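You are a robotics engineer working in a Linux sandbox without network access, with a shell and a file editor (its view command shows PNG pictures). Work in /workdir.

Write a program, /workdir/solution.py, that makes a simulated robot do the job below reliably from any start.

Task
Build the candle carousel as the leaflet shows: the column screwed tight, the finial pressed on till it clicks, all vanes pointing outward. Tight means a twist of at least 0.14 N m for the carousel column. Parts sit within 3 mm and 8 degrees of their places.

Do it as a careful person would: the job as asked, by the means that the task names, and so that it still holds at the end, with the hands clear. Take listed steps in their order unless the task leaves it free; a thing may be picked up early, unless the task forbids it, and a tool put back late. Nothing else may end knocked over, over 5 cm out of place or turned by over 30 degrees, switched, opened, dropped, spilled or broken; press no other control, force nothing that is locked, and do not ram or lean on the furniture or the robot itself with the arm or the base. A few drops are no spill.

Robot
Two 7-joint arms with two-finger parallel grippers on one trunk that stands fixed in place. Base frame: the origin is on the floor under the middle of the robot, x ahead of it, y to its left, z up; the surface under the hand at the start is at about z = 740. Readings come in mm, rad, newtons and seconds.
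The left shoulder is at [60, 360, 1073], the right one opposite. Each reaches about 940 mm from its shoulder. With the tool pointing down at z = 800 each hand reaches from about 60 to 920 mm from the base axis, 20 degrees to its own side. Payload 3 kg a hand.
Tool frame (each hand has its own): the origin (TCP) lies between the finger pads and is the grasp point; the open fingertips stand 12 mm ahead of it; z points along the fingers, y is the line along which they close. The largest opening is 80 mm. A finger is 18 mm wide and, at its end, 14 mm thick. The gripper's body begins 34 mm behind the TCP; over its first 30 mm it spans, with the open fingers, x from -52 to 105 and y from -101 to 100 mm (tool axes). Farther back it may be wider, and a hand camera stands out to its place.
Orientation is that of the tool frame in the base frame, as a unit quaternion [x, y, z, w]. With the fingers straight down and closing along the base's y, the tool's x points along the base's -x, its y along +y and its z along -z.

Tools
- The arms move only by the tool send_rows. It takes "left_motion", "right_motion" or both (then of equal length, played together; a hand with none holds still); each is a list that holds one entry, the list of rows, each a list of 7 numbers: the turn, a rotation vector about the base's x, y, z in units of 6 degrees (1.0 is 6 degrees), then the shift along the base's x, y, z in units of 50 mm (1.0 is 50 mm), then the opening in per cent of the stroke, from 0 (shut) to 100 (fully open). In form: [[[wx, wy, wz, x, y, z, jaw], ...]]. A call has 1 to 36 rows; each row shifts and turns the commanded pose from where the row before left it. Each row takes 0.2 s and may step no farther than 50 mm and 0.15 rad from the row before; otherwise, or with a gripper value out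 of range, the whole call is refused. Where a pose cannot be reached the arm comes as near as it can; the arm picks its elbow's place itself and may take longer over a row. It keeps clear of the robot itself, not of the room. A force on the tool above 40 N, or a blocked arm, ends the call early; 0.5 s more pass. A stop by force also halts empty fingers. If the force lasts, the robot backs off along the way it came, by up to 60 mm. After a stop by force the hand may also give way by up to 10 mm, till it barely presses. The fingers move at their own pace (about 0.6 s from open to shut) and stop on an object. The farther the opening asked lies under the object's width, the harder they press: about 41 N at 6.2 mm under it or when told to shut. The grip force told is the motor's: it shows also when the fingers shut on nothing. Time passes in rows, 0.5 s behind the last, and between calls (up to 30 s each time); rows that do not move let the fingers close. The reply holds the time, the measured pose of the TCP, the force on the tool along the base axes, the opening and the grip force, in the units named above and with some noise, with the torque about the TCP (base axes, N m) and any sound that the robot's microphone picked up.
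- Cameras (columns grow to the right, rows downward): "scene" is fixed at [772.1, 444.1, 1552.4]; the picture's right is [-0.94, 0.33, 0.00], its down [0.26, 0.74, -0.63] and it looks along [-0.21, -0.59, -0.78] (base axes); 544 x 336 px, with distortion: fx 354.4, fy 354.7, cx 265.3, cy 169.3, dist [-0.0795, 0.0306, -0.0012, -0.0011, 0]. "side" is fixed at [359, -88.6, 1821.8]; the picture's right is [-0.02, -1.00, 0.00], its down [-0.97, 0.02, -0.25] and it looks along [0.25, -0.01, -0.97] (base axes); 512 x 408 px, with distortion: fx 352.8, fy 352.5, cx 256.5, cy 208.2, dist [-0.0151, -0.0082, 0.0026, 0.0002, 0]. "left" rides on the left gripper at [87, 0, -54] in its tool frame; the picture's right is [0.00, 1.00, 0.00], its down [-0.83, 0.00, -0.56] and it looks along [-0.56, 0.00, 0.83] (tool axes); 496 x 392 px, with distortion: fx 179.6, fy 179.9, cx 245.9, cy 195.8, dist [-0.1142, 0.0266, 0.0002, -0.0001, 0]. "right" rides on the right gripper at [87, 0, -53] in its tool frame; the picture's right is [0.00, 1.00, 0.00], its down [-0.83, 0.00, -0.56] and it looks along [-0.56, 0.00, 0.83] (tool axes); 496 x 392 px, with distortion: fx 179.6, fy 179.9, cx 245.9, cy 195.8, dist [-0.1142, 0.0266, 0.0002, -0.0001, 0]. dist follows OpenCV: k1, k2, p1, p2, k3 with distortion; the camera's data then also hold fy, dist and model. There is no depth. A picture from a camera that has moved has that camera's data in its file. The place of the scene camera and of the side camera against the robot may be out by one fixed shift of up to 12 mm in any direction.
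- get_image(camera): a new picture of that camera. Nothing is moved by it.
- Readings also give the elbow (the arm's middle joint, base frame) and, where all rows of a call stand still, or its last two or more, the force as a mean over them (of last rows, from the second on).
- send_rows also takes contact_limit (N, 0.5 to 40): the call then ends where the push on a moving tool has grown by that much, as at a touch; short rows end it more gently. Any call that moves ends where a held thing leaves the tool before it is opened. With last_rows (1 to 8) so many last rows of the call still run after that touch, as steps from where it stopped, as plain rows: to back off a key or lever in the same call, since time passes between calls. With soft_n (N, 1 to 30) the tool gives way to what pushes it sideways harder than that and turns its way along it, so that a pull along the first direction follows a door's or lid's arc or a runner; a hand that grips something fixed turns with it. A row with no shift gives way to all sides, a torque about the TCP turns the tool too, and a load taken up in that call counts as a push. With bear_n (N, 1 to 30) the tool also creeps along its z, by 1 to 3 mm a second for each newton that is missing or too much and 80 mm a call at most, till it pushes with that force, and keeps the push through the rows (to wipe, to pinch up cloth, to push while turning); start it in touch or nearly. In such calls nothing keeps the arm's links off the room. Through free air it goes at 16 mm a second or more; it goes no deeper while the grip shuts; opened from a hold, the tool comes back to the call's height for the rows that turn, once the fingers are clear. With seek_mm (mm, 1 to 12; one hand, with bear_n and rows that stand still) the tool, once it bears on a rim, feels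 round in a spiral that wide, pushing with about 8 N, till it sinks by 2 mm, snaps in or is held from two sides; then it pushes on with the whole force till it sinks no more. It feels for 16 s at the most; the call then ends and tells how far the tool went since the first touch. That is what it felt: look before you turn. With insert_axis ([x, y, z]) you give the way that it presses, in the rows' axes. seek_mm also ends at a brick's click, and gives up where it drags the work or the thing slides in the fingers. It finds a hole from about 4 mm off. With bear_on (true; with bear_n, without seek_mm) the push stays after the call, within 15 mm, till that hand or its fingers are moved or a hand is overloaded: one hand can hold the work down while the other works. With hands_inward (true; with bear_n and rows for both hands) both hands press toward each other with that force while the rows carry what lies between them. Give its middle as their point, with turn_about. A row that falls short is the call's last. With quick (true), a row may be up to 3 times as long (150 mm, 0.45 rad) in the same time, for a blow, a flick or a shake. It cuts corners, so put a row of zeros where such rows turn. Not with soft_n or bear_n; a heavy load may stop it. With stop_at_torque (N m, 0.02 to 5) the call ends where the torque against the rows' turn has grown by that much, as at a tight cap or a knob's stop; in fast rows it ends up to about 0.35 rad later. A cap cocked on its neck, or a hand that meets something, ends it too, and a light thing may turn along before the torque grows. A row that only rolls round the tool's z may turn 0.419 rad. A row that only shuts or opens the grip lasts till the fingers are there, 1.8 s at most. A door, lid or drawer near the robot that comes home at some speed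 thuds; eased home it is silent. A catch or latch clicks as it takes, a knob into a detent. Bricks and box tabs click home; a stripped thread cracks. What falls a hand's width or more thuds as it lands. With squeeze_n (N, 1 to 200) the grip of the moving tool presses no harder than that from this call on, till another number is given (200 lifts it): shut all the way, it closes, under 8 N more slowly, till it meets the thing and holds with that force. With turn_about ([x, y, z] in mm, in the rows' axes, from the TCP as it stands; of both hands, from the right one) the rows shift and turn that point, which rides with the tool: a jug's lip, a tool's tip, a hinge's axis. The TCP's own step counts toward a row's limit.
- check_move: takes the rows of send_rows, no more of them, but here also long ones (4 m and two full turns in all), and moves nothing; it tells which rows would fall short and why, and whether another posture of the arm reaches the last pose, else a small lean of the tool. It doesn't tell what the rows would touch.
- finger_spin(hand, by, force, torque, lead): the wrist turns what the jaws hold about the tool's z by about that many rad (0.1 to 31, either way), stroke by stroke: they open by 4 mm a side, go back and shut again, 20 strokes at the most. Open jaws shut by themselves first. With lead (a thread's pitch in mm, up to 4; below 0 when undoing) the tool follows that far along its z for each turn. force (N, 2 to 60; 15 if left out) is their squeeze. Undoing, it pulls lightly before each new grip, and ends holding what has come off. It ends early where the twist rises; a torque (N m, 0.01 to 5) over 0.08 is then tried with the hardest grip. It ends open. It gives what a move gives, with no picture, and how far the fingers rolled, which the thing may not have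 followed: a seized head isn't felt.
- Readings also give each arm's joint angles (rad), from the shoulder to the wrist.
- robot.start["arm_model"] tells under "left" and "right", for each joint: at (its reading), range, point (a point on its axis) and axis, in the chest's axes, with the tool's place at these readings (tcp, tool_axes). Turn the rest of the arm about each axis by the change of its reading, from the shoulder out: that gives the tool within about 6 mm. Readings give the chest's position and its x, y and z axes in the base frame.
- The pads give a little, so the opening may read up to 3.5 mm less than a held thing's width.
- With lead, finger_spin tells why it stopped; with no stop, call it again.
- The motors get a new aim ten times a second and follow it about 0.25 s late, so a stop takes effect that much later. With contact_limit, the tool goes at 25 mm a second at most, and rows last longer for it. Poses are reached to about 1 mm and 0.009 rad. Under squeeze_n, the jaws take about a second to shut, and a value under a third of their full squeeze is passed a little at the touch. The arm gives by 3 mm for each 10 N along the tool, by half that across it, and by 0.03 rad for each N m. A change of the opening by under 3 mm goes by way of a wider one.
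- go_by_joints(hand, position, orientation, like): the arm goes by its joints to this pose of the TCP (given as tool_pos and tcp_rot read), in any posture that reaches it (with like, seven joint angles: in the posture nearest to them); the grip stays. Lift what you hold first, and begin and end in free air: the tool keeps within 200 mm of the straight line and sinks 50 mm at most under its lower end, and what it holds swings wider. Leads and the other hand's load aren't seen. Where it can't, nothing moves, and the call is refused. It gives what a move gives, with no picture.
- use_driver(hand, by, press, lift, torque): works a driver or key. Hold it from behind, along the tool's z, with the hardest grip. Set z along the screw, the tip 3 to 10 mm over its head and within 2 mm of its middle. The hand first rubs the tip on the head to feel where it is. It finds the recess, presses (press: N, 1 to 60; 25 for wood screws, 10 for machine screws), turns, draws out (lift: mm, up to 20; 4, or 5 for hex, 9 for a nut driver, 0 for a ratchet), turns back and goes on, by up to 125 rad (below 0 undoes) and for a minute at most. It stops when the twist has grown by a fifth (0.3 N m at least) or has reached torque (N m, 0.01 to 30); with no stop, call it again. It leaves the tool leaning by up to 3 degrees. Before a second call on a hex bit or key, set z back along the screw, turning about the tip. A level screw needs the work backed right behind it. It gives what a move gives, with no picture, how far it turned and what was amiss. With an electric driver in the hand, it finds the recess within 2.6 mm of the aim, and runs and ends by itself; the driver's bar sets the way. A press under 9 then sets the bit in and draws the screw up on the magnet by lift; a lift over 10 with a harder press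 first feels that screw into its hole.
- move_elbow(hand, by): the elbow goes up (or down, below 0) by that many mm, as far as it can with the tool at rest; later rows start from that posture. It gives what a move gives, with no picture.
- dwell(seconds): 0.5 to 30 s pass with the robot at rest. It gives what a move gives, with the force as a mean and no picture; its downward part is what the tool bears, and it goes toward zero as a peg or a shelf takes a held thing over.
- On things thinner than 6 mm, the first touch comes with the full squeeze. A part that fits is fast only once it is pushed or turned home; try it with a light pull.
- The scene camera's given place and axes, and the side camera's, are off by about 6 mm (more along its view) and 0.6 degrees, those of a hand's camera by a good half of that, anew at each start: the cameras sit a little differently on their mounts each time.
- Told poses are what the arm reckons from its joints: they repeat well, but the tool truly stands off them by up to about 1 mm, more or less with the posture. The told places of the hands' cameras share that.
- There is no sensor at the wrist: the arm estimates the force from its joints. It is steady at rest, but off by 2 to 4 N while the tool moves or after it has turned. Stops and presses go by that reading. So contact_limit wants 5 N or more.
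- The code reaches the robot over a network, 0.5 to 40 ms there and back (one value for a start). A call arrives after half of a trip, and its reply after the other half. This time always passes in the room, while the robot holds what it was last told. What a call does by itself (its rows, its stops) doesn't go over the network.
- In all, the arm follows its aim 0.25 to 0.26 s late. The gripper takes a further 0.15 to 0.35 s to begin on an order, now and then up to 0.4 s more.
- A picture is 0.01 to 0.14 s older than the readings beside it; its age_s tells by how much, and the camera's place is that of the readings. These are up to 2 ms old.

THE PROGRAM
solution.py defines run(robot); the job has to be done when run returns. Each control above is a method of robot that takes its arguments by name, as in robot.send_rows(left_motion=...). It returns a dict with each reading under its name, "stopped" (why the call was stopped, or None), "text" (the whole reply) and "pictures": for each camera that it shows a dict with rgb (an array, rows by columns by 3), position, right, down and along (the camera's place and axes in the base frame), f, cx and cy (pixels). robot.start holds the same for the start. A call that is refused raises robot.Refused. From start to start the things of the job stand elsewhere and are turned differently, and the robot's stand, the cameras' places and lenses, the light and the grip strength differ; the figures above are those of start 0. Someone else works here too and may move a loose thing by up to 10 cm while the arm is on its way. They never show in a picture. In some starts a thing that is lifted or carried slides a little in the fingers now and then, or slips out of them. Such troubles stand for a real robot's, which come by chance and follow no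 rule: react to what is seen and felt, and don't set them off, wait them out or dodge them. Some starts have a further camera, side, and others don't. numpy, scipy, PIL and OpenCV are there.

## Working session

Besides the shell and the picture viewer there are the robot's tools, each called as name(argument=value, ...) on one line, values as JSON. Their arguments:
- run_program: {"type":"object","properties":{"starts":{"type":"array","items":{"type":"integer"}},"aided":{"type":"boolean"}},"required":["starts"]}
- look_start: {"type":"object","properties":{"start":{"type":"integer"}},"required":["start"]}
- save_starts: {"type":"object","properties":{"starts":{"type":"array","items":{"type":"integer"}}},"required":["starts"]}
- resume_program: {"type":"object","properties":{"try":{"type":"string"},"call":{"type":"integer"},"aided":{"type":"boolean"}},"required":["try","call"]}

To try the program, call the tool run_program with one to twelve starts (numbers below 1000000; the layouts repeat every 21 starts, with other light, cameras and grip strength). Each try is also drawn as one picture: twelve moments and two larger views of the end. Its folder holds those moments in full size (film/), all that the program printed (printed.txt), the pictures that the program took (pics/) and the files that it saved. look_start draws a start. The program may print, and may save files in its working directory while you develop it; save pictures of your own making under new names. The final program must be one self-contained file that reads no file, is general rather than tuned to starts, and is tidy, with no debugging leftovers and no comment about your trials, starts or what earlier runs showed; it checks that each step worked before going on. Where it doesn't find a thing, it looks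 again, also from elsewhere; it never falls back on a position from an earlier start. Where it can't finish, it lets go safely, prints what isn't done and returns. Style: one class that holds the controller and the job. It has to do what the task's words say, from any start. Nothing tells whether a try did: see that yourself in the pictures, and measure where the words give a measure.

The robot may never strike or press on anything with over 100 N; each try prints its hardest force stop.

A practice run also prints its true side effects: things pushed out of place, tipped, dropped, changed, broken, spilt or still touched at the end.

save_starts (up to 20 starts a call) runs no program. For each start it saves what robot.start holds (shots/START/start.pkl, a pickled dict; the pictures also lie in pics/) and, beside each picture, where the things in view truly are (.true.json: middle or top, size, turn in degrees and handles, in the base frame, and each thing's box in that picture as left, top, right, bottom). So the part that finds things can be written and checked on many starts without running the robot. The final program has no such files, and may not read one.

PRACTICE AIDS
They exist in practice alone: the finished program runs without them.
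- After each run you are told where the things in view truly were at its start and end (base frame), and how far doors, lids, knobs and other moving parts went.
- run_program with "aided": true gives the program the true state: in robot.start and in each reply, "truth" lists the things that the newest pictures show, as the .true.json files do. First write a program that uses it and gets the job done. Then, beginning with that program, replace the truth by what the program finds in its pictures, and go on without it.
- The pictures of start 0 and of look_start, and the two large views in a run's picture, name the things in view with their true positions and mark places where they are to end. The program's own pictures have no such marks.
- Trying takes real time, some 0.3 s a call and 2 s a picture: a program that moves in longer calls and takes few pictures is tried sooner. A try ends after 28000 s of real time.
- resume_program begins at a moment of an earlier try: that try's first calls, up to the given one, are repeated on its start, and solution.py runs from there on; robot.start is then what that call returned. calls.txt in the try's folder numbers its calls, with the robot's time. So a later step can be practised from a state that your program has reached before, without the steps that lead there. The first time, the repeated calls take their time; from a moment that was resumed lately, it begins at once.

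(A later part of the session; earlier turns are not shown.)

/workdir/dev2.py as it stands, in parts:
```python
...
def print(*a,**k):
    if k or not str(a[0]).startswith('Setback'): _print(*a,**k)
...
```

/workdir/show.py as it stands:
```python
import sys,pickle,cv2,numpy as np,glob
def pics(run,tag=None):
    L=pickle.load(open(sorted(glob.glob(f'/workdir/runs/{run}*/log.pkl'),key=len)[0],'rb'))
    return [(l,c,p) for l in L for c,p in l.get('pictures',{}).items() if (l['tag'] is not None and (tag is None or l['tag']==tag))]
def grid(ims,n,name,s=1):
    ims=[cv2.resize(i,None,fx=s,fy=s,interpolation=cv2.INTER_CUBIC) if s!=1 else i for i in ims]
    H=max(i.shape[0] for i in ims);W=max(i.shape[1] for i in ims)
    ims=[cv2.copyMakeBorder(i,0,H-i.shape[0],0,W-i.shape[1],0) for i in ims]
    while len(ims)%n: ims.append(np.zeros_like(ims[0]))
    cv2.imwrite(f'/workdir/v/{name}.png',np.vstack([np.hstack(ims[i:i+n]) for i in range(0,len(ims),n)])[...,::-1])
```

run_program(starts=[100,101,102,103,104,105,106,107,108,109,110,111], aided=false)

```text
start 100: the program ran to its end; ended at 1206 s after 874 calls; force stops 0; side effects: none; picture: runs/032_start100/film.png
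truly, at the start (base frame, mm): carousel base middle [648.0, -134.0, 758.0], turned -88.0 degrees; tealight holder middle [693.0, 151.0, 746.0], turned 4.0 degrees; tall tealight middle [582.0, 93.0, 749.0], turned 50.0 degrees; tealight holder middle [569.0, 202.0, 746.0], turned 25.0 degrees; tall tealight middle [552.0, 23.0, 749.0], turned 47.0 degrees; tealight holder middle [702.0, 9.0, 746.0], turned 95.0 degrees; tall tealight middle [785.0, -16.0, 749.0], turned -146.0 degrees; vane hub middle [461.0, -342.0, 762.0], turned -92.0 degrees; blue vane middle [855.0, -429.0, 751.0], turned -110.0 degrees; blue vane middle [670.0, -263.0, 751.0], turned -8.0 degrees; blue vane middle [450.0, -128.0, 751.0], turned -171.0 degrees; blue vane middle [369.0, -442.0, 751.0], turned 165.0 degrees; blue vane middle [854.0, -533.0, 751.0], turned -74.0 degrees; blue vane middle [554.0, -545.0, 751.0], turned -151.0 degrees; carousel column middle [568.0, -319.0, 811.0], turned -37.0 degrees; red finial middle [691.0, -603.0, 758.0], turned 72.0 degrees
truly, at the end (base frame, mm): carousel base middle [649.0, -134.0, 758.0], turned -88.0 degrees; tealight holder middle [618.0, -85.0, 766.0], turned -2.0 degrees; tall tealight middle [623.0, -186.0, 772.0], turned 59.0 degrees; tealight holder middle [623.0, -186.0, 766.0], turned 22.0 degrees; tall tealight middle [618.0, -86.0, 772.0], turned 47.0 degrees; tealight holder middle [707.0, -132.0, 766.0], turned 88.0 degrees; tall tealight middle [707.0, -132.0, 772.0], turned -141.0 degrees; vane hub middle [649.0, -134.0, 903.0], turned -26.0 degrees; blue vane middle [596.0, -169.0, 902.0], turned -146.0 degrees; blue vane middle [653.0, -197.0, 902.0], turned -86.0 degrees; blue vane middle [644.0, -71.0, 902.0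], turned 94.0 degrees; blue vane middle [706.0, -162.0, 902.0], turned -26.0 degrees; blue vane middle [592.0, -106.0, 902.0], turned 154.0 degrees; blue vane middle [701.0, -99.0, 902.0], turned 34.0 degrees; carousel column middle [649.0, -134.0, 835.0], turned -38.0 degrees; red finial middle [649.0, -134.0, 936.0], turned 126.0 degrees
The carousel is built.

start 101: the program ran to its end; ended at 1308 s after 940 calls; force stops 0; side effects: none; picture: runs/032_start101/film.png
truly, at the start (base frame, mm): carousel base middle [583.0, -195.0, 758.0], turned -90.0 degrees; tealight holder middle [652.0, 137.0, 746.0], turned -40.0 degrees; tall tealight middle [610.0, 61.0, 749.0], turned -2.0 degrees; tealight holder middle [730.0, -165.0, 746.0], turned -75.0 degrees; tall tealight middle [730.0, 48.0, 749.0], turned -110.0 degrees; tealight holder middle [633.0, -61.0, 746.0], turned 96.0 degrees; tall tealight middle [451.0, 38.0, 749.0], turned -126.0 degrees; vane hub middle [403.0, -328.0, 762.0], turned 19.0 degrees; blue vane middle [457.0, -422.0, 751.0], turned -40.0 degrees; blue vane middle [713.0, -34.0, 751.0], turned -94.0 degrees; blue vane middle [713.0, -268.0, 751.0], turned 65.0 degrees; blue vane middle [526.0, -545.0, 751.0], turned 168.0 degrees; blue vane middle [655.0, -519.0, 765.0], turned 114.0 degrees; blue vane middle [522.0, -626.0, 751.0], turned -93.0 degrees; carousel column middle [512.0, -352.0, 811.0], turned -88.0 degrees; red finial middle [397.0, -561.0, 758.0], turned -19.0 degrees
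truly, at the end (base frame, mm): carousel base middle [583.0, -195.0, 758.0], turned -91.0 degrees; tealight holder middle [553.0, -246.0, 766.0], turned -31.0 degrees; tall tealight middle [640.0, -197.0, 772.0], turned -1.0 degrees; tealight holder middle [554.0, -145.0, 766.0], turned -84.0 degrees; tall tealight middle [553.0, -246.0, 772.0], turned -103.0 degrees; tealight holder middle [640.0, -197.0, 766.0], turned 89.0 degrees; tall tealight middle [554.0, -146.0, 772.0], turned -140.0 degrees; vane hub middle [583.0, -196.0, 903.0], turned 90.0 degrees; blue vane middle [528.0, -227.0, 902.0], turned -150.0 degrees; blue vane middle [528.0, -164.0, 902.0], turned 150.0 degrees; blue vane middle [582.0, -259.0, 902.0], turned -90.0 degrees; blue vane middle [637.0, -228.0, 902.0], turned -30.0 degrees; blue vane middle [638.0, -165.0, 902.0], turned 30.0 degrees; blue vane middle [583.0, -133.0, 902.0], turned 90.0 degrees; carousel column middle [583.0, -195.0, 835.0], turned -96.0 degrees; red finial middle [583.0, -196.0, 936.0], turned 41.0 degrees
Setback: the tealight slipped out.
The carousel is built.

start 102: the program ran to its end; ended at 1295 s after 902 calls; force stops 0; side effects: none; picture: runs/032_start102/film.png
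truly, at the start (base frame, mm): carousel base middle [663.0, -253.0, 758.0], turned -90.0 degrees; tealight holder middle [849.0, 64.0, 746.0], turned -175.0 degrees; tall tealight middle [387.0, -186.0, 749.0], turned -78.0 degrees; tealight holder middle [597.0, 120.0, 746.0], turned 51.0 degrees; tall tealight middle [502.0, -159.0, 749.0], turned -12.0 degrees; tealight holder middle [400.0, -23.0, 746.0], turned -13.0 degrees; tall tealight middle [676.0, -89.0, 749.0], turned -127.0 degrees; vane hub middle [445.0, -528.0, 762.0], turned -178.0 degrees; blue vane middle [882.0, -510.0, 751.0], turned -44.0 degrees; blue vane middle [545.0, -452.0, 751.0], turned 167.0 degrees; blue vane middle [508.0, -292.0, 751.0], turned -33.0 degrees; blue vane middle [636.0, -584.0, 751.0], turned 109.0 degrees; blue vane middle [773.0, -323.0, 751.0], turned 89.0 degrees; blue vane middle [753.0, -600.0, 763.0], turned 23.0 degrees; carousel column middle [576.0, -503.0, 811.0], turned 146.0 degrees; red finial middle [469.0, -449.0, 758.0], turned 68.0 degrees
truly, at the end (base frame, mm): carousel base middle [663.0, -253.0, 758.0], turned -94.0 degrees; tealight holder middle [637.0, -202.0, 766.0], turned 147.0 degrees; tall tealight middle [631.0, -302.0, 772.0], turned -90.0 degrees; tealight holder middle [631.0, -302.0, 766.0], turned 56.0 degrees; tall tealight middle [638.0, -202.0, 772.0], turned -26.0 degrees; tealight holder middle [722.0, -257.0, 766.0], turned -11.0 degrees; tall tealight middle [722.0, -258.0, 772.0], turned -133.0 degrees; vane hub middle [663.0, -253.0, 903.0], turned -94.0 degrees; blue vane middle [667.0, -190.0, 902.0], turned 86.0 degrees; blue vane middle [659.0, -316.0, 902.0], turned -94.0 degrees; blue vane middle [607.0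, -281.0, 902.0], turned -154.0 degrees; blue vane middle [720.0, -225.0, 902.0], turned 26.0 degrees; blue vane middle [716.0, -288.0, 902.0], turned -34.0 degrees; blue vane middle [610.0, -218.0, 902.0], turned 146.0 degrees; carousel column middle [663.0, -253.0, 835.0], turned 145.0 degrees; red finial middle [663.0, -253.0, 936.0], turned 122.0 degrees
Setback: a vane had to be laid elsewhere first.
The carousel is built.

start 103: the program ran to its end; ended at 1318 s after 932 calls; force stops 0; side effects: none; picture: runs/032_start103/film.png
truly, at the start (base frame, mm): carousel base middle [687.0, -150.0, 758.0], turned -90.0 degrees; tealight holder middle [493.0, -67.0, 746.0], turned 153.0 degrees; tall tealight middle [792.0, 18.0, 749.0], turned 53.0 degrees; tealight holder middle [798.0, 136.0, 746.0], turned 90.0 degrees; tall tealight middle [705.0, 15.0, 749.0], turned 52.0 degrees; tealight holder middle [514.0, -141.0, 746.0], turned 84.0 degrees; tall tealight middle [688.0, 122.0, 749.0], turned -139.0 degrees; vane hub middle [521.0, -274.0, 762.0], turned -14.0 degrees; blue vane middle [829.0, -154.0, 751.0], turned -119.0 degrees; blue vane middle [748.0, -329.0, 765.0], turned -92.0 degrees; blue vane middle [784.0, -536.0, 751.0], turned -31.0 degrees; blue vane middle [491.0, -390.0, 751.0], turned 176.0 degrees; blue vane middle [583.0, -532.0, 751.0], turned -179.0 degrees; blue vane middle [893.0, -492.0, 751.0], turned -79.0 degrees; carousel column middle [588.0, -395.0, 811.0], turned -21.0 degrees; red finial middle [604.0, -298.0, 758.0], turned 73.0 degrees
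truly, at the end (base frame, mm): carousel base middle [686.0, -149.0, 758.0], turned -92.0 degrees; tealight holder middle [659.0, -98.0, 766.0], turned 152.0 degrees; tall tealight middle [659.0, -98.0, 772.0], turned 49.0 degrees; tealight holder middle [655.0, -199.0, 766.0], turned 41.0 degrees; tall tealight middle [744.0, -151.0, 772.0], turned 41.0 degrees; tealight holder middle [744.0, -151.0, 766.0], turned 83.0 degrees; tall tealight middle [655.0, -199.0, 772.0], turned -150.0 degrees; vane hub middle [686.0, -149.0, 903.0], turned 29.0 degrees; blue vane middle [685.0, -212.0, 901.0], turned -91.0 degrees; blue vane middle [687.0, -86.0, 902.0], turned 89.0 degrees; blue vane middle [741.0, -119.0, 902.0], turned 29.0 degrees; blue vane middle [631.0, -180.0, 902.0], turned -151.0 degrees; blue vane middle [740.0, -182.0, 902.0], turned -31.0 degrees; blue vane middle [632.0, -117.0, 902.0], turned 149.0 degrees; carousel column middle [686.0, -149.0, 835.0], turned -19.0 degrees; red finial middle [686.0, -149.0, 936.0], turned 145.0 degrees
Setback: the hub isn't where it was.
Setback: the vane slipped out.
Setback: a vane had to be laid elsewhere first.
The carousel is built.

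start 104: the program ran to its end; ended at 1151 s after 829 calls; force stops 0; side effects: none; picture: runs/032_start104/film.png
truly, at the start (base frame, mm): carousel base middle [634.0, -243.0, 758.0], turned -90.0 degrees; tealight holder middle [570.0, -73.0, 746.0], turned -82.0 degrees; tall tealight middle [454.0, -256.0, 749.0], turned 80.0 degrees; tealight holder middle [661.0, -96.0, 746.0], turned 169.0 degrees; tall tealight middle [756.0, 41.0, 749.0], turned 162.0 degrees; tealight holder middle [779.0, -109.0, 746.0], turned 20.0 degrees; tall tealight middle [573.0, -2.0, 749.0], turned -110.0 degrees; vane hub middle [590.0, -403.0, 762.0], turned -85.0 degrees; blue vane middle [433.0, -426.0, 751.0], turned 127.0 degrees; blue vane middle [722.0, -441.0, 765.0], turned -90.0 degrees; blue vane middle [546.0, -608.0, 751.0], turned -171.0 degrees; blue vane middle [663.0, -587.0, 767.0], turned 86.0 degrees; blue vane middle [789.0, -312.0, 751.0], turned -23.0 degrees; blue vane middle [855.0, -502.0, 751.0], turned 32.0 degrees; carousel column middle [366.0, -462.0, 811.0], turned -13.0 degrees; red finial middle [537.0, -485.0, 758.0], turned -124.0 degrees
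truly, at the end (base frame, mm): carousel base middle [634.0, -244.0, 758.0], turned -91.0 degrees; tealight holder middle [606.0, -194.0, 766.0], turned -76.0 degrees; tall tealight middle [691.0, -245.0, 772.0], turned 84.0 degrees; tealight holder middle [691.0, -245.0, 766.0], turned 162.0 degrees; tall tealight middle [604.0, -294.0, 772.0], turned -138.0 degrees; tealight holder middle [604.0, -294.0, 766.0], turned 10.0 degrees; tall tealight middle [606.0, -195.0, 772.0], turned -113.0 degrees; vane hub middle [633.0, -244.0, 903.0], turned -30.0 degrees; blue vane middle [633.0, -307.0, 902.0], turned -90.0 degrees; blue vane middle [579.0, -275.0, 902.0], turned -150.0 degrees; blue vane middle [688.0, -275.0, 902.0], turned -30.0 degrees; blue vane middle [579.0, -212.0, 901.0], turned 150.0 degrees; blue vane middle [634.0, -181.0, 902.0], turned 90.0 degrees; blue vane middle [688.0, -212.0, 902.0], turned 30.0 degrees; carousel column middle [634.0, -244.0, 835.0], turned -10.0 degrees; red finial middle [633.0, -244.0, 936.0], turned -72.0 degrees
Setback: a column had to be laid elsewhere first.
The carousel is built.

start 105: the program ran to its end; ended at 1330 s after 951 calls; force stops 0; side effects: none; picture: runs/032_start105/film.png
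truly, at the start (base frame, mm): carousel base middle [587.0, -150.0, 758.0], turned -90.0 degrees; tealight holder middle [584.0, 177.0, 746.0], turned -104.0 degrees; tall tealight middle [466.0, 112.0, 749.0], turned -79.0 degrees; tealight holder middle [728.0, 150.0, 746.0], turned -91.0 degrees; tall tealight middle [447.0, -75.0, 749.0], turned -30.0 degrees; tealight holder middle [543.0, -10.0, 746.0], turned -67.0 degrees; tall tealight middle [371.0, -49.0, 749.0], turned -135.0 degrees; vane hub middle [535.0, -353.0, 762.0], turned -155.0 degrees; blue vane middle [644.0, -344.0, 765.0], turned -94.0 degrees; blue vane middle [716.0, -209.0, 751.0], turned 69.0 degrees; blue vane middle [688.0, 0.0, 751.0], turned -19.0 degrees; blue vane middle [658.0, -487.0, 769.0], turned 98.0 degrees; blue vane middle [435.0, -218.0, 751.0], turned 75.0 degrees; blue vane middle [793.0, -457.0, 751.0], turned -150.0 degrees; carousel column middle [489.0, -501.0, 811.0], turned -19.0 degrees; red finial middle [614.0, -530.0, 758.0], turned 167.0 degrees
truly, at the end (base frame, mm): carousel base middle [587.0, -150.0, 758.0], turned -90.0 degrees; tealight holder middle [559.0, -100.0, 766.0], turned -95.0 degrees; tall tealight middle [558.0, -200.0, 772.0], turned -91.0 degrees; tealight holder middle [557.0, -201.0, 766.0], turned -97.0 degrees; tall tealight middle [644.0, -150.0, 772.0], turned -27.0 degrees; tealight holder middle [644.0, -150.0, 766.0], turned -65.0 degrees; tall tealight middle [558.0, -100.0, 772.0], turned -138.0 degrees; vane hub middle [587.0, -150.0, 903.0], turned -91.0 degrees; blue vane middle [586.0, -213.0, 902.0], turned -91.0 degrees; blue vane middle [641.0, -182.0, 902.0], turned -31.0 degrees; blue vane middle [532.0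, -118.0, 902.0], turned 149.0 degrees; blue vane middle [587.0, -87.0, 902.0], turned 89.0 degrees; blue vane middle [532.0, -181.0, 902.0], turned -151.0 degrees; blue vane middle [642.0, -119.0, 902.0], turned 29.0 degrees; carousel column middle [587.0, -150.0, 835.0], turned -33.0 degrees; red finial middle [587.0, -150.0, 936.0], turned -133.0 degrees
Setback: the vane slipped out.
The carousel is built.

start 106: the program ran to its end; ended at 1257 s after 911 calls; force stops 0; side effects: none; picture: runs/032_start106/film.png
truly, at the start (base frame, mm): carousel base middle [637.0, -150.0, 758.0], turned -90.0 degrees; tealight holder middle [598.0, -1.0, 746.0], turned -124.0 degrees; tall tealight middle [552.0, 130.0, 749.0], turned 86.0 degrees; tealight holder middle [472.0, 63.0, 746.0], turned 93.0 degrees; tall tealight middle [759.0, 16.0, 749.0], turned -71.0 degrees; tealight holder middle [687.0, 88.0, 746.0], turned -15.0 degrees; tall tealight middle [758.0, 158.0, 749.0], turned -46.0 degrees; vane hub middle [398.0, -229.0, 762.0], turned -73.0 degrees; blue vane middle [774.0, -543.0, 751.0], turned 40.0 degrees; blue vane middle [771.0, -257.0, 751.0], turned 178.0 degrees; blue vane middle [774.0, -192.0, 751.0], turned 39.0 degrees; blue vane middle [664.0, -546.0, 751.0], turned 113.0 degrees; blue vane middle [536.0, -304.0, 751.0], turned 150.0 degrees; blue vane middle [610.0, -430.0, 751.0], turned 106.0 degrees; carousel column middle [484.0, -523.0, 811.0], turned -116.0 degrees; red finial middle [597.0, -581.0, 758.0], turned -80.0 degrees
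truly, at the end (base frame, mm): carousel base middle [636.0, -151.0, 758.0], turned -92.0 degrees; tealight holder middle [694.0, -153.0, 766.0], turned -123.0 degrees; tall tealight middle [610.0, -101.0, 772.0], turned 92.0 degrees; tealight holder middle [605.0, -200.0, 766.0], turned 88.0 degrees; tall tealight middle [693.0, -153.0, 772.0], turned -71.0 degrees; tealight holder middle [609.0, -100.0, 766.0], turned -22.0 degrees; tall tealight middle [605.0, -200.0, 772.0], turned -51.0 degrees; vane hub middle [636.0, -151.0, 903.0], turned -31.0 degrees; blue vane middle [582.0, -117.0, 901.0], turned 148.0 degrees; blue vane middle [634.0, -214.0, 902.0], turned -91.0 degrees; blue vane middle [691.0, -120.0, 902.0], turned 29.0 degrees; blue vane middle [637.0, -87.0, 901.0], turned 89.0 degrees; blue vane middle [580.0, -181.0, 901.0], turned -151.0 degrees; blue vane middle [690.0, -183.0, 902.0], turned -31.0 degrees; carousel column middle [636.0, -151.0, 835.0], turned -109.0 degrees; red finial middle [636.0, -150.0, 936.0], turned -10.0 degrees
Setback: the holder slipped out.
Setback: the hub isn't where it was.
The carousel is built.

start 107: the program ran to its end; ended at 1165 s after 856 calls; force stops 0; side effects: none; picture: runs/032_start107/film.png
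truly, at the start (base frame, mm): carousel base middle [654.0, -204.0, 758.0], turned -87.0 degrees; tealight holder middle [580.0, -21.0, 746.0], turned 99.0 degrees; tall tealight middle [822.0, -115.0, 749.0], turned -91.0 degrees; tealight holder middle [809.0, -276.0, 746.0], turned -69.0 degrees; tall tealight middle [728.0, 141.0, 749.0], turned 107.0 degrees; tealight holder middle [491.0, 71.0, 746.0], turned -58.0 degrees; tall tealight middle [736.0, -47.0, 749.0], turned -56.0 degrees; vane hub middle [540.0, -434.0, 762.0], turned -75.0 degrees; blue vane middle [559.0, -531.0, 751.0], turned -2.0 degrees; blue vane middle [482.0, -265.0, 751.0], turned -148.0 degrees; blue vane middle [816.0, -382.0, 765.0], turned -90.0 degrees; blue vane middle [832.0, -617.0, 751.0], turned -69.0 degrees; blue vane middle [900.0, -456.0, 751.0], turned -12.0 degrees; blue vane middle [671.0, -514.0, 751.0], turned 80.0 degrees; carousel column middle [457.0, -524.0, 811.0], turned 99.0 degrees; red finial middle [660.0, -360.0, 758.0], turned -66.0 degrees
truly, at the end (base frame, mm): carousel base middle [709.0, -178.0, 758.0], turned -85.0 degrees; tealight holder middle [767.0, -172.0, 766.0], turned 97.0 degrees; tall tealight middle [766.0, -172.0, 772.0], turned -91.0 degrees; tealight holder middle [685.0, -230.0, 766.0], turned -48.0 degrees; tall tealight middle [685.0, -229.0, 772.0], turned 145.0 degrees; tealight holder middle [676.0, -131.0, 766.0], turned -55.0 degrees; tall tealight middle [676.0, -131.0, 772.0], turned -49.0 degrees; vane hub middle [709.0, -177.0, 903.0], turned -24.0 degrees; blue vane middle [702.0, -115.0, 902.0], turned 96.0 degrees; blue vane middle [715.0, -240.0, 902.0], turned -84.0 degrees; blue vane middle [657.0, -214.0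, 902.0], turned -144.0 degrees; blue vane middle [651.0, -151.0, 901.0], turned 156.0 degrees; blue vane middle [766.0, -203.0, 902.0], turned -24.0 degrees; blue vane middle [760.0, -140.0, 902.0], turned 36.0 degrees; carousel column middle [709.0, -178.0, 835.0], turned 122.0 degrees; red finial middle [709.0, -177.0, 936.0], turned -11.0 degrees
Setback: the base isn't where it was.
Setback: the fingers don't get round the tealight.
The carousel is built.

start 108: the program ran to its end; ended at 1451 s after 993 calls; force stops 0; side effects: none; picture: runs/032_start108/film.png
truly, at the start (base frame, mm): carousel base middle [587.0, -150.0, 758.0], turned -90.0 degrees; tealight holder middle [405.0, 118.0, 746.0], turned 131.0 degrees; tall tealight middle [393.0, -193.0, 749.0], turned 59.0 degrees; tealight holder middle [597.0, 212.0, 746.0], turned -84.0 degrees; tall tealight middle [627.0, 105.0, 749.0], turned 101.0 degrees; tealight holder middle [698.0, 26.0, 746.0], turned 141.0 degrees; tall tealight middle [737.0, -103.0, 749.0], turned -139.0 degrees; vane hub middle [428.0, -281.0, 762.0], turned -89.0 degrees; blue vane middle [646.0, -327.0, 765.0], turned -91.0 degrees; blue vane middle [696.0, -328.0, 765.0], turned -91.0 degrees; blue vane middle [600.0, 38.0, 751.0], turned 16.0 degrees; blue vane middle [595.0, -527.0, 751.0], turned 35.0 degrees; blue vane middle [837.0, -419.0, 751.0], turned 90.0 degrees; blue vane middle [430.0, -487.0, 751.0], turned 1.0 degrees; carousel column middle [387.0, -370.0, 811.0], turned -129.0 degrees; red finial middle [494.0, -383.0, 758.0], turned -100.0 degrees
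truly, at the end (base frame, mm): carousel base middle [587.0, -151.0, 758.0], turned -100.0 degrees; tealight holder middle [567.0, -97.0, 766.0], turned 118.0 degrees; tall tealight middle [567.0, -97.0, 772.0], turned 53.0 degrees; tealight holder middle [550.0, -196.0, 766.0], turned -81.0 degrees; tall tealight middle [550.0, -196.0, 772.0], turned 96.0 degrees; tealight holder middle [644.0, -161.0, 766.0], turned 129.0 degrees; tall tealight middle [644.0, -161.0, 772.0], turned -143.0 degrees; vane hub middle [586.0, -151.0, 903.0], turned -39.0 degrees; blue vane middle [635.0, -190.0, 902.0], turned -39.0 degrees; blue vane middle [527.0, -173.0, 901.0], turned -159.0 degrees; blue vane middle [577.0, -213.0, 902.0], turned -99.0 degrees; blue vane middle [537.0, -111.0, 901.0], turned 141.0 degrees; blue vane middle [596.0, -88.0, 901.0], turned 81.0 degrees; blue vane middle [645.0, -128.0, 902.0], turned 21.0 degrees; carousel column middle [587.0, -151.0, 835.0], turned -129.0 degrees; red finial middle [586.0, -150.0, 936.0], turned -43.0 degrees
Setback: the tealight slipped out.
Setback: the tealight isn't where it was.
Setback: the vane slipped out.
Setback: the vane slipped out.
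Setback: the vane slipped out.
Setback: the vane slipped out.
The carousel is built.

start 109: the program ran to its end; ended at 1184 s after 845 calls; force stops 0; side effects: none; picture: runs/032_start109/film.png
truly, at the start (base frame, mm): carousel base middle [687.0, -200.0, 758.0], turned -90.0 degrees; tealight holder middle [528.0, -136.0, 746.0], turned 155.0 degrees; tall tealight middle [818.0, -116.0, 749.0], turned -19.0 degrees; tealight holder middle [494.0, -228.0, 746.0], turned 31.0 degrees; tall tealight middle [716.0, -32.0, 749.0], turned 9.0 degrees; tealight holder middle [597.0, 35.0, 746.0], turned -138.0 degrees; tall tealight middle [737.0, 98.0, 749.0], turned -97.0 degrees; vane hub middle [627.0, -365.0, 762.0], turned -89.0 degrees; blue vane middle [804.0, -635.0, 751.0], turned -102.0 degrees; blue vane middle [828.0, -336.0, 751.0], turned -32.0 degrees; blue vane middle [928.0, -472.0, 751.0], turned -22.0 degrees; blue vane middle [429.0, -525.0, 751.0], turned 146.0 degrees; blue vane middle [536.0, -666.0, 751.0], turned -179.0 degrees; blue vane middle [814.0, -499.0, 765.0], turned -88.0 degrees; carousel column middle [533.0, -347.0, 811.0], turned -30.0 degrees; red finial middle [472.0, -366.0, 758.0], turned -54.0 degrees
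truly, at the end (base frame, mm): carousel base middle [687.0, -200.0, 758.0], turned -91.0 degrees; tealight holder middle [659.0, -150.0, 766.0], turned 157.0 degrees; tall tealight middle [745.0, -202.0, 772.0], turned -10.0 degrees; tealight holder middle [745.0, -201.0, 766.0], turned 35.0 degrees; tall tealight middle [659.0, -150.0, 772.0], turned 7.0 degrees; tealight holder middle [656.0, -250.0, 766.0], turned -146.0 degrees; tall tealight middle [656.0, -249.0, 772.0], turned -159.0 degrees; vane hub middle [687.0, -200.0, 903.0], turned -31.0 degrees; blue vane middle [742.0, -169.0, 902.0], turned 29.0 degrees; blue vane middle [686.0, -263.0, 902.0], turned -91.0 degrees; blue vane middle [633.0, -167.0, 902.0], turned 149.0 degrees; blue vane middle [741.0, -232.0, 902.0], turned -31.0 degrees; blue vane middle [688.0, -137.0, 902.0], turned 89.0 degrees; blue vane middle [631.0, -230.0, 902.0], turned -151.0 degrees; carousel column middle [687.0, -200.0, 835.0], turned -28.0 degrees; red finial middle [687.0, -200.0, 936.0], turned 14.0 degrees
Setback: the holder isn't where it was.
Setback: a vane had to be laid elsewhere first.
The carousel is built.

start 110: the program ran to its end; ended at 1381 s after 938 calls; force stops 0; side effects: none; picture: runs/032_start110/film.png
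truly, at the start (base frame, mm): carousel base middle [640.0, -269.0, 758.0], turned -91.0 degrees; tealight holder middle [783.0, -128.0, 746.0], turned 114.0 degrees; tall tealight middle [766.0, 22.0, 749.0], turned -90.0 degrees; tealight holder middle [629.0, -63.0, 746.0], turned -68.0 degrees; tall tealight middle [442.0, -227.0, 749.0], turned -108.0 degrees; tealight holder middle [710.0, -96.0, 746.0], turned 172.0 degrees; tall tealight middle [607.0, 55.0, 749.0], turned 47.0 degrees; vane hub middle [520.0, -88.0, 762.0], turned 153.0 degrees; blue vane middle [524.0, -495.0, 751.0], turned 57.0 degrees; blue vane middle [873.0, -587.0, 751.0], turned -134.0 degrees; blue vane middle [776.0, -335.0, 751.0], turned 57.0 degrees; blue vane middle [644.0, -504.0, 766.0], turned -38.0 degrees; blue vane middle [569.0, -609.0, 751.0], turned -170.0 degrees; blue vane middle [662.0, -643.0, 751.0], turned 136.0 degrees; carousel column middle [543.0, -677.0, 811.0], turned -109.0 degrees; red finial middle [531.0, -391.0, 758.0], turned -9.0 degrees
truly, at the end (base frame, mm): carousel base middle [637.0, -269.0, 758.0], turned -101.0 degrees; tealight holder middle [617.0, -214.0, 766.0], turned 105.0 degrees; tall tealight middle [617.0, -214.0, 772.0], turned -106.0 degrees; tealight holder middle [600.0, -313.0, 766.0], turned -71.0 degrees; tall tealight middle [693.0, -278.0, 772.0], turned -118.0 degrees; tealight holder middle [694.0, -279.0, 766.0], turned 171.0 degrees; tall tealight middle [600.0, -312.0, 772.0], turned 23.0 degrees; vane hub middle [637.0, -269.0, 903.0], turned -160.0 degrees; blue vane middle [578.0, -290.0, 902.0], turned -160.0 degrees; blue vane middle [696.0, -247.0, 902.0], turned 20.0 degrees; blue vane middle [626.0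, -331.0, 902.0], turned -100.0 degrees; blue vane middle [648.0, -206.0, 902.0], turned 80.0 degrees; blue vane middle [588.0, -228.0, 902.0], turned 140.0 degrees; blue vane middle [685.0, -309.0, 902.0], turned -40.0 degrees; carousel column middle [637.0, -269.0, 835.0], turned -112.0 degrees; red finial middle [637.0, -269.0, 936.0], turned 47.0 degrees
Setback: the vane slipped out.
Setback: a vane had to be laid elsewhere first.
Setback: a vane had to be laid elsewhere first.
Setback: a vane had to be laid elsewhere first.
The carousel is built.

start 111: the program ran to its end; ended at 1304 s after 915 calls; force stops 0; side effects: none; picture: runs/032_start111/film.png
truly, at the start (base frame, mm): carousel base middle [574.0, -138.0, 758.0], turned 175.0 degrees; tealight holder middle [582.0, 124.0, 746.0], turned -128.0 degrees; tall tealight middle [744.0, 212.0, 749.0], turned 127.0 degrees; tealight holder middle [485.0, 17.0, 746.0], turned -165.0 degrees; tall tealight middle [749.0, 20.0, 749.0], turned 76.0 degrees; tealight holder middle [601.0, 22.0, 746.0], turned -80.0 degrees; tall tealight middle [580.0, 203.0, 749.0], turned -2.0 degrees; vane hub middle [488.0, -298.0, 762.0], turned -2.0 degrees; blue vane middle [716.0, -523.0, 761.0], turned 97.0 degrees; blue vane middle [720.0, -246.0, 751.0], turned 142.0 degrees; blue vane middle [767.0, -69.0, 751.0], turned -74.0 degrees; blue vane middle [554.0, -416.0, 751.0], turned 152.0 degrees; blue vane middle [779.0, -431.0, 758.0], turned 160.0 degrees; blue vane middle [567.0, -618.0, 751.0], turned 179.0 degrees; carousel column middle [623.0, -542.0, 811.0], turned -123.0 degrees; red finial middle [562.0, -490.0, 758.0], turned -160.0 degrees
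truly, at the end (base frame, mm): carousel base middle [574.0, -138.0, 758.0], turned 171.0 degrees; tealight holder middle [566.0, -196.0, 766.0], turned -141.0 degrees; tall tealight middle [566.0, -196.0, 772.0], turned 126.0 degrees; tealight holder middle [530.0, -102.0, 766.0], turned -171.0 degrees; tall tealight middle [629.0, -119.0, 772.0], turned 73.0 degrees; tealight holder middle [629.0, -118.0, 766.0], turned -90.0 degrees; tall tealight middle [529.0, -102.0, 772.0], turned -11.0 degrees; vane hub middle [574.0, -138.0, 903.0], turned 51.0 degrees; blue vane middle [614.0, -89.0, 902.0], turned 51.0 degrees; blue vane middle [597.0, -197.0, 902.0], turned -69.0 degrees; blue vane middle [636.0, -147.0, 902.0], turned -9.0 degrees; blue vane middle [535.0, -187.0, 902.0], turned -129.0 degrees; blue vane middle [512.0, -128.0, 901.0], turned 171.0 degrees; blue vane middle [551.0, -79.0, 901.0], turned 111.0 degrees; carousel column middle [574.0, -138.0, 835.0], turned -127.0 degrees; red finial middle [574.0, -138.0, 936.0], turned -99.0 degrees
Setback: the tealight isn't where it was.
Setback: a vane had to be laid elsewhere first.
The carousel is built.
```

```bash
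cd /workdir; ls runs/032_start107 runs/032_start107/film; cat runs/032_start108/printed.txt; for s in 25 46 50 60 67 71 81 88 92 96; do echo -n "$s: "; grep rolled runs/031_start$s/trace.txt | sed 's/.*rolled \([0-9.]*\).*tz \([-0-9.]*\).*/\2/' | tr '\n' ' '; echo; done; python3 - <<'E'
import glob,cv2,numpy as np
from show import grid
ims=[]
for s in range(100,112):
    f=sorted(glob.glob(f'runs/032_start{s}/film/*.png'))[-1]; im=cv2.imread(f)[...,::-1]; ims.append(im)
print(ims[0].shape); grid(ims,3,'a')
E
```

```text
runs/032_start107:
calls.txt
film
film.png
pics
printed.txt
solution.py

runs/032_start107/film:
00_0s.png
01_67s.png
02_107s.png
03_136s.png
04_201s.png
05_280s.png
06_392s.png
07_542s.png
08_745s.png
09_876s.png
10_1024s.png
11_1165s.png
Setback: the tealight slipped out.
Setback: the tealight isn't where it was.
Setback: the vane slipped out.
Setback: the vane slipped out.
Setback: the vane slipped out.
Setback: the vane slipped out.
The carousel is built.
25: -0.51 -0.29 -0.40 -0.46 -0.17 -0.03 0.12 0.10 -0.21 0.13 -0.16 -0.16 -0.18 -0.03 -0.36 -0.21 -0.43 -0.19 -0.33 -0.21 0.25 0.03 0.02 -0.13 -0.27 -0.11 -0.33 -0.18 -0.45 
46: -0.57 -0.27 -0.25 -0.33 -0.41 -0.39 -0.37 -0.36 -0.43 -0.13 -0.02 -0.08 -0.21 -0.18 -0.27 -0.35 -0.46 -0.57 -0.50 -0.81 -0.88 -0.97 -1.34 -1.29 -1.62 -1.55 -0.34 -0.26 -0.35 -0.51 -0.67 -0.46 -0.25 
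50: 0.11 0.11 0.25 -0.01 0.21 0.06 0.01 0.02 -0.04 0.06 0.10 0.09 0.07 0.11 0.07 0.09 0.17 0.19 0.15 0.24 0.03 0.06 0.02 0.04 0.10 -0.14 -0.15 -0.04 -0.26 -0.18 -0.13 -0.16 -0.26 
60: 0.02 0.26 0.12 0.51 0.18 -0.05 0.14 -0.04 0.05 -0.07 -0.01 0.09 -0.01 0.13 -0.06 0.09 0.02 0.06 0.04 -0.06 0.18 -0.04 -0.06 -0.08 -0.18 -0.38 -0.11 -0.30 -0.20 
67: 0.13 0.10 0.34 0.23 0.06 -0.06 -0.01 0.02 0.05 -0.01 0.12 0.14 0.02 0.14 0.01 0.16 0.05 0.12 0.12 0.15 0.13 0.11 0.11 -0.21 -0.20 -0.37 -0.31 0.04 
71: -0.12 -0.40 -0.47 -0.23 -0.28 -0.19 -0.04 -0.02 -0.02 0.05 -0.07 -0.15 -0.24 -0.09 -0.24 -0.30 -0.27 -0.48 -0.30 -0.32 -0.48 -0.49 -0.03 0.03 -0.00 -0.07 -0.31 -0.48 -0.35 -0.53 -0.19 -0.31 
81: 0.11 0.61 0.33 0.39 0.37 -0.01 0.04 0.12 0.03 -0.03 -0.00 0.11 0.18 0.16 0.37 0.25 0.04 0.15 0.23 0.40 -0.00 0.13 0.06 0.05 0.01 -0.10 0.06 -0.30 -0.26 
88: -0.29 -0.43 -0.52 -0.42 -0.36 -0.05 -0.07 -0.03 -0.04 -0.07 -0.09 -0.19 -0.25 -0.30 -0.15 -0.26 -0.17 -0.41 -0.37 -0.63 -0.38 -0.51 -0.09 -0.31 -0.41 -0.35 -0.58 -0.39 -0.35 
92: -0.32 -0.47 -0.34 -0.29 -0.53 -0.43 -0.37 -0.34 -0.39 -0.11 0.00 -0.14 -0.07 -0.10 -0.21 -0.20 -0.39 -0.52 -0.81 -0.97 -1.13 -1.37 -1.51 -1.70 -2.02 -2.16 0.04 -0.10 0.03 -0.07 -0.33 -0.72 -0.70 -0.20 -0.29 -0.09 
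96: -0.20 -0.07 0.18 0.34 0.08 -0.00 -0.10 0.07 -0.05 0.12 0.13 0.04 0.01 0.19 -0.20 0.13 0.15 0.12 -0.17 -0.11 -0.01 -0.03 0.08 0.01 -0.29 -0.19 -0.17 -0.35 
(400, 640, 3)
```

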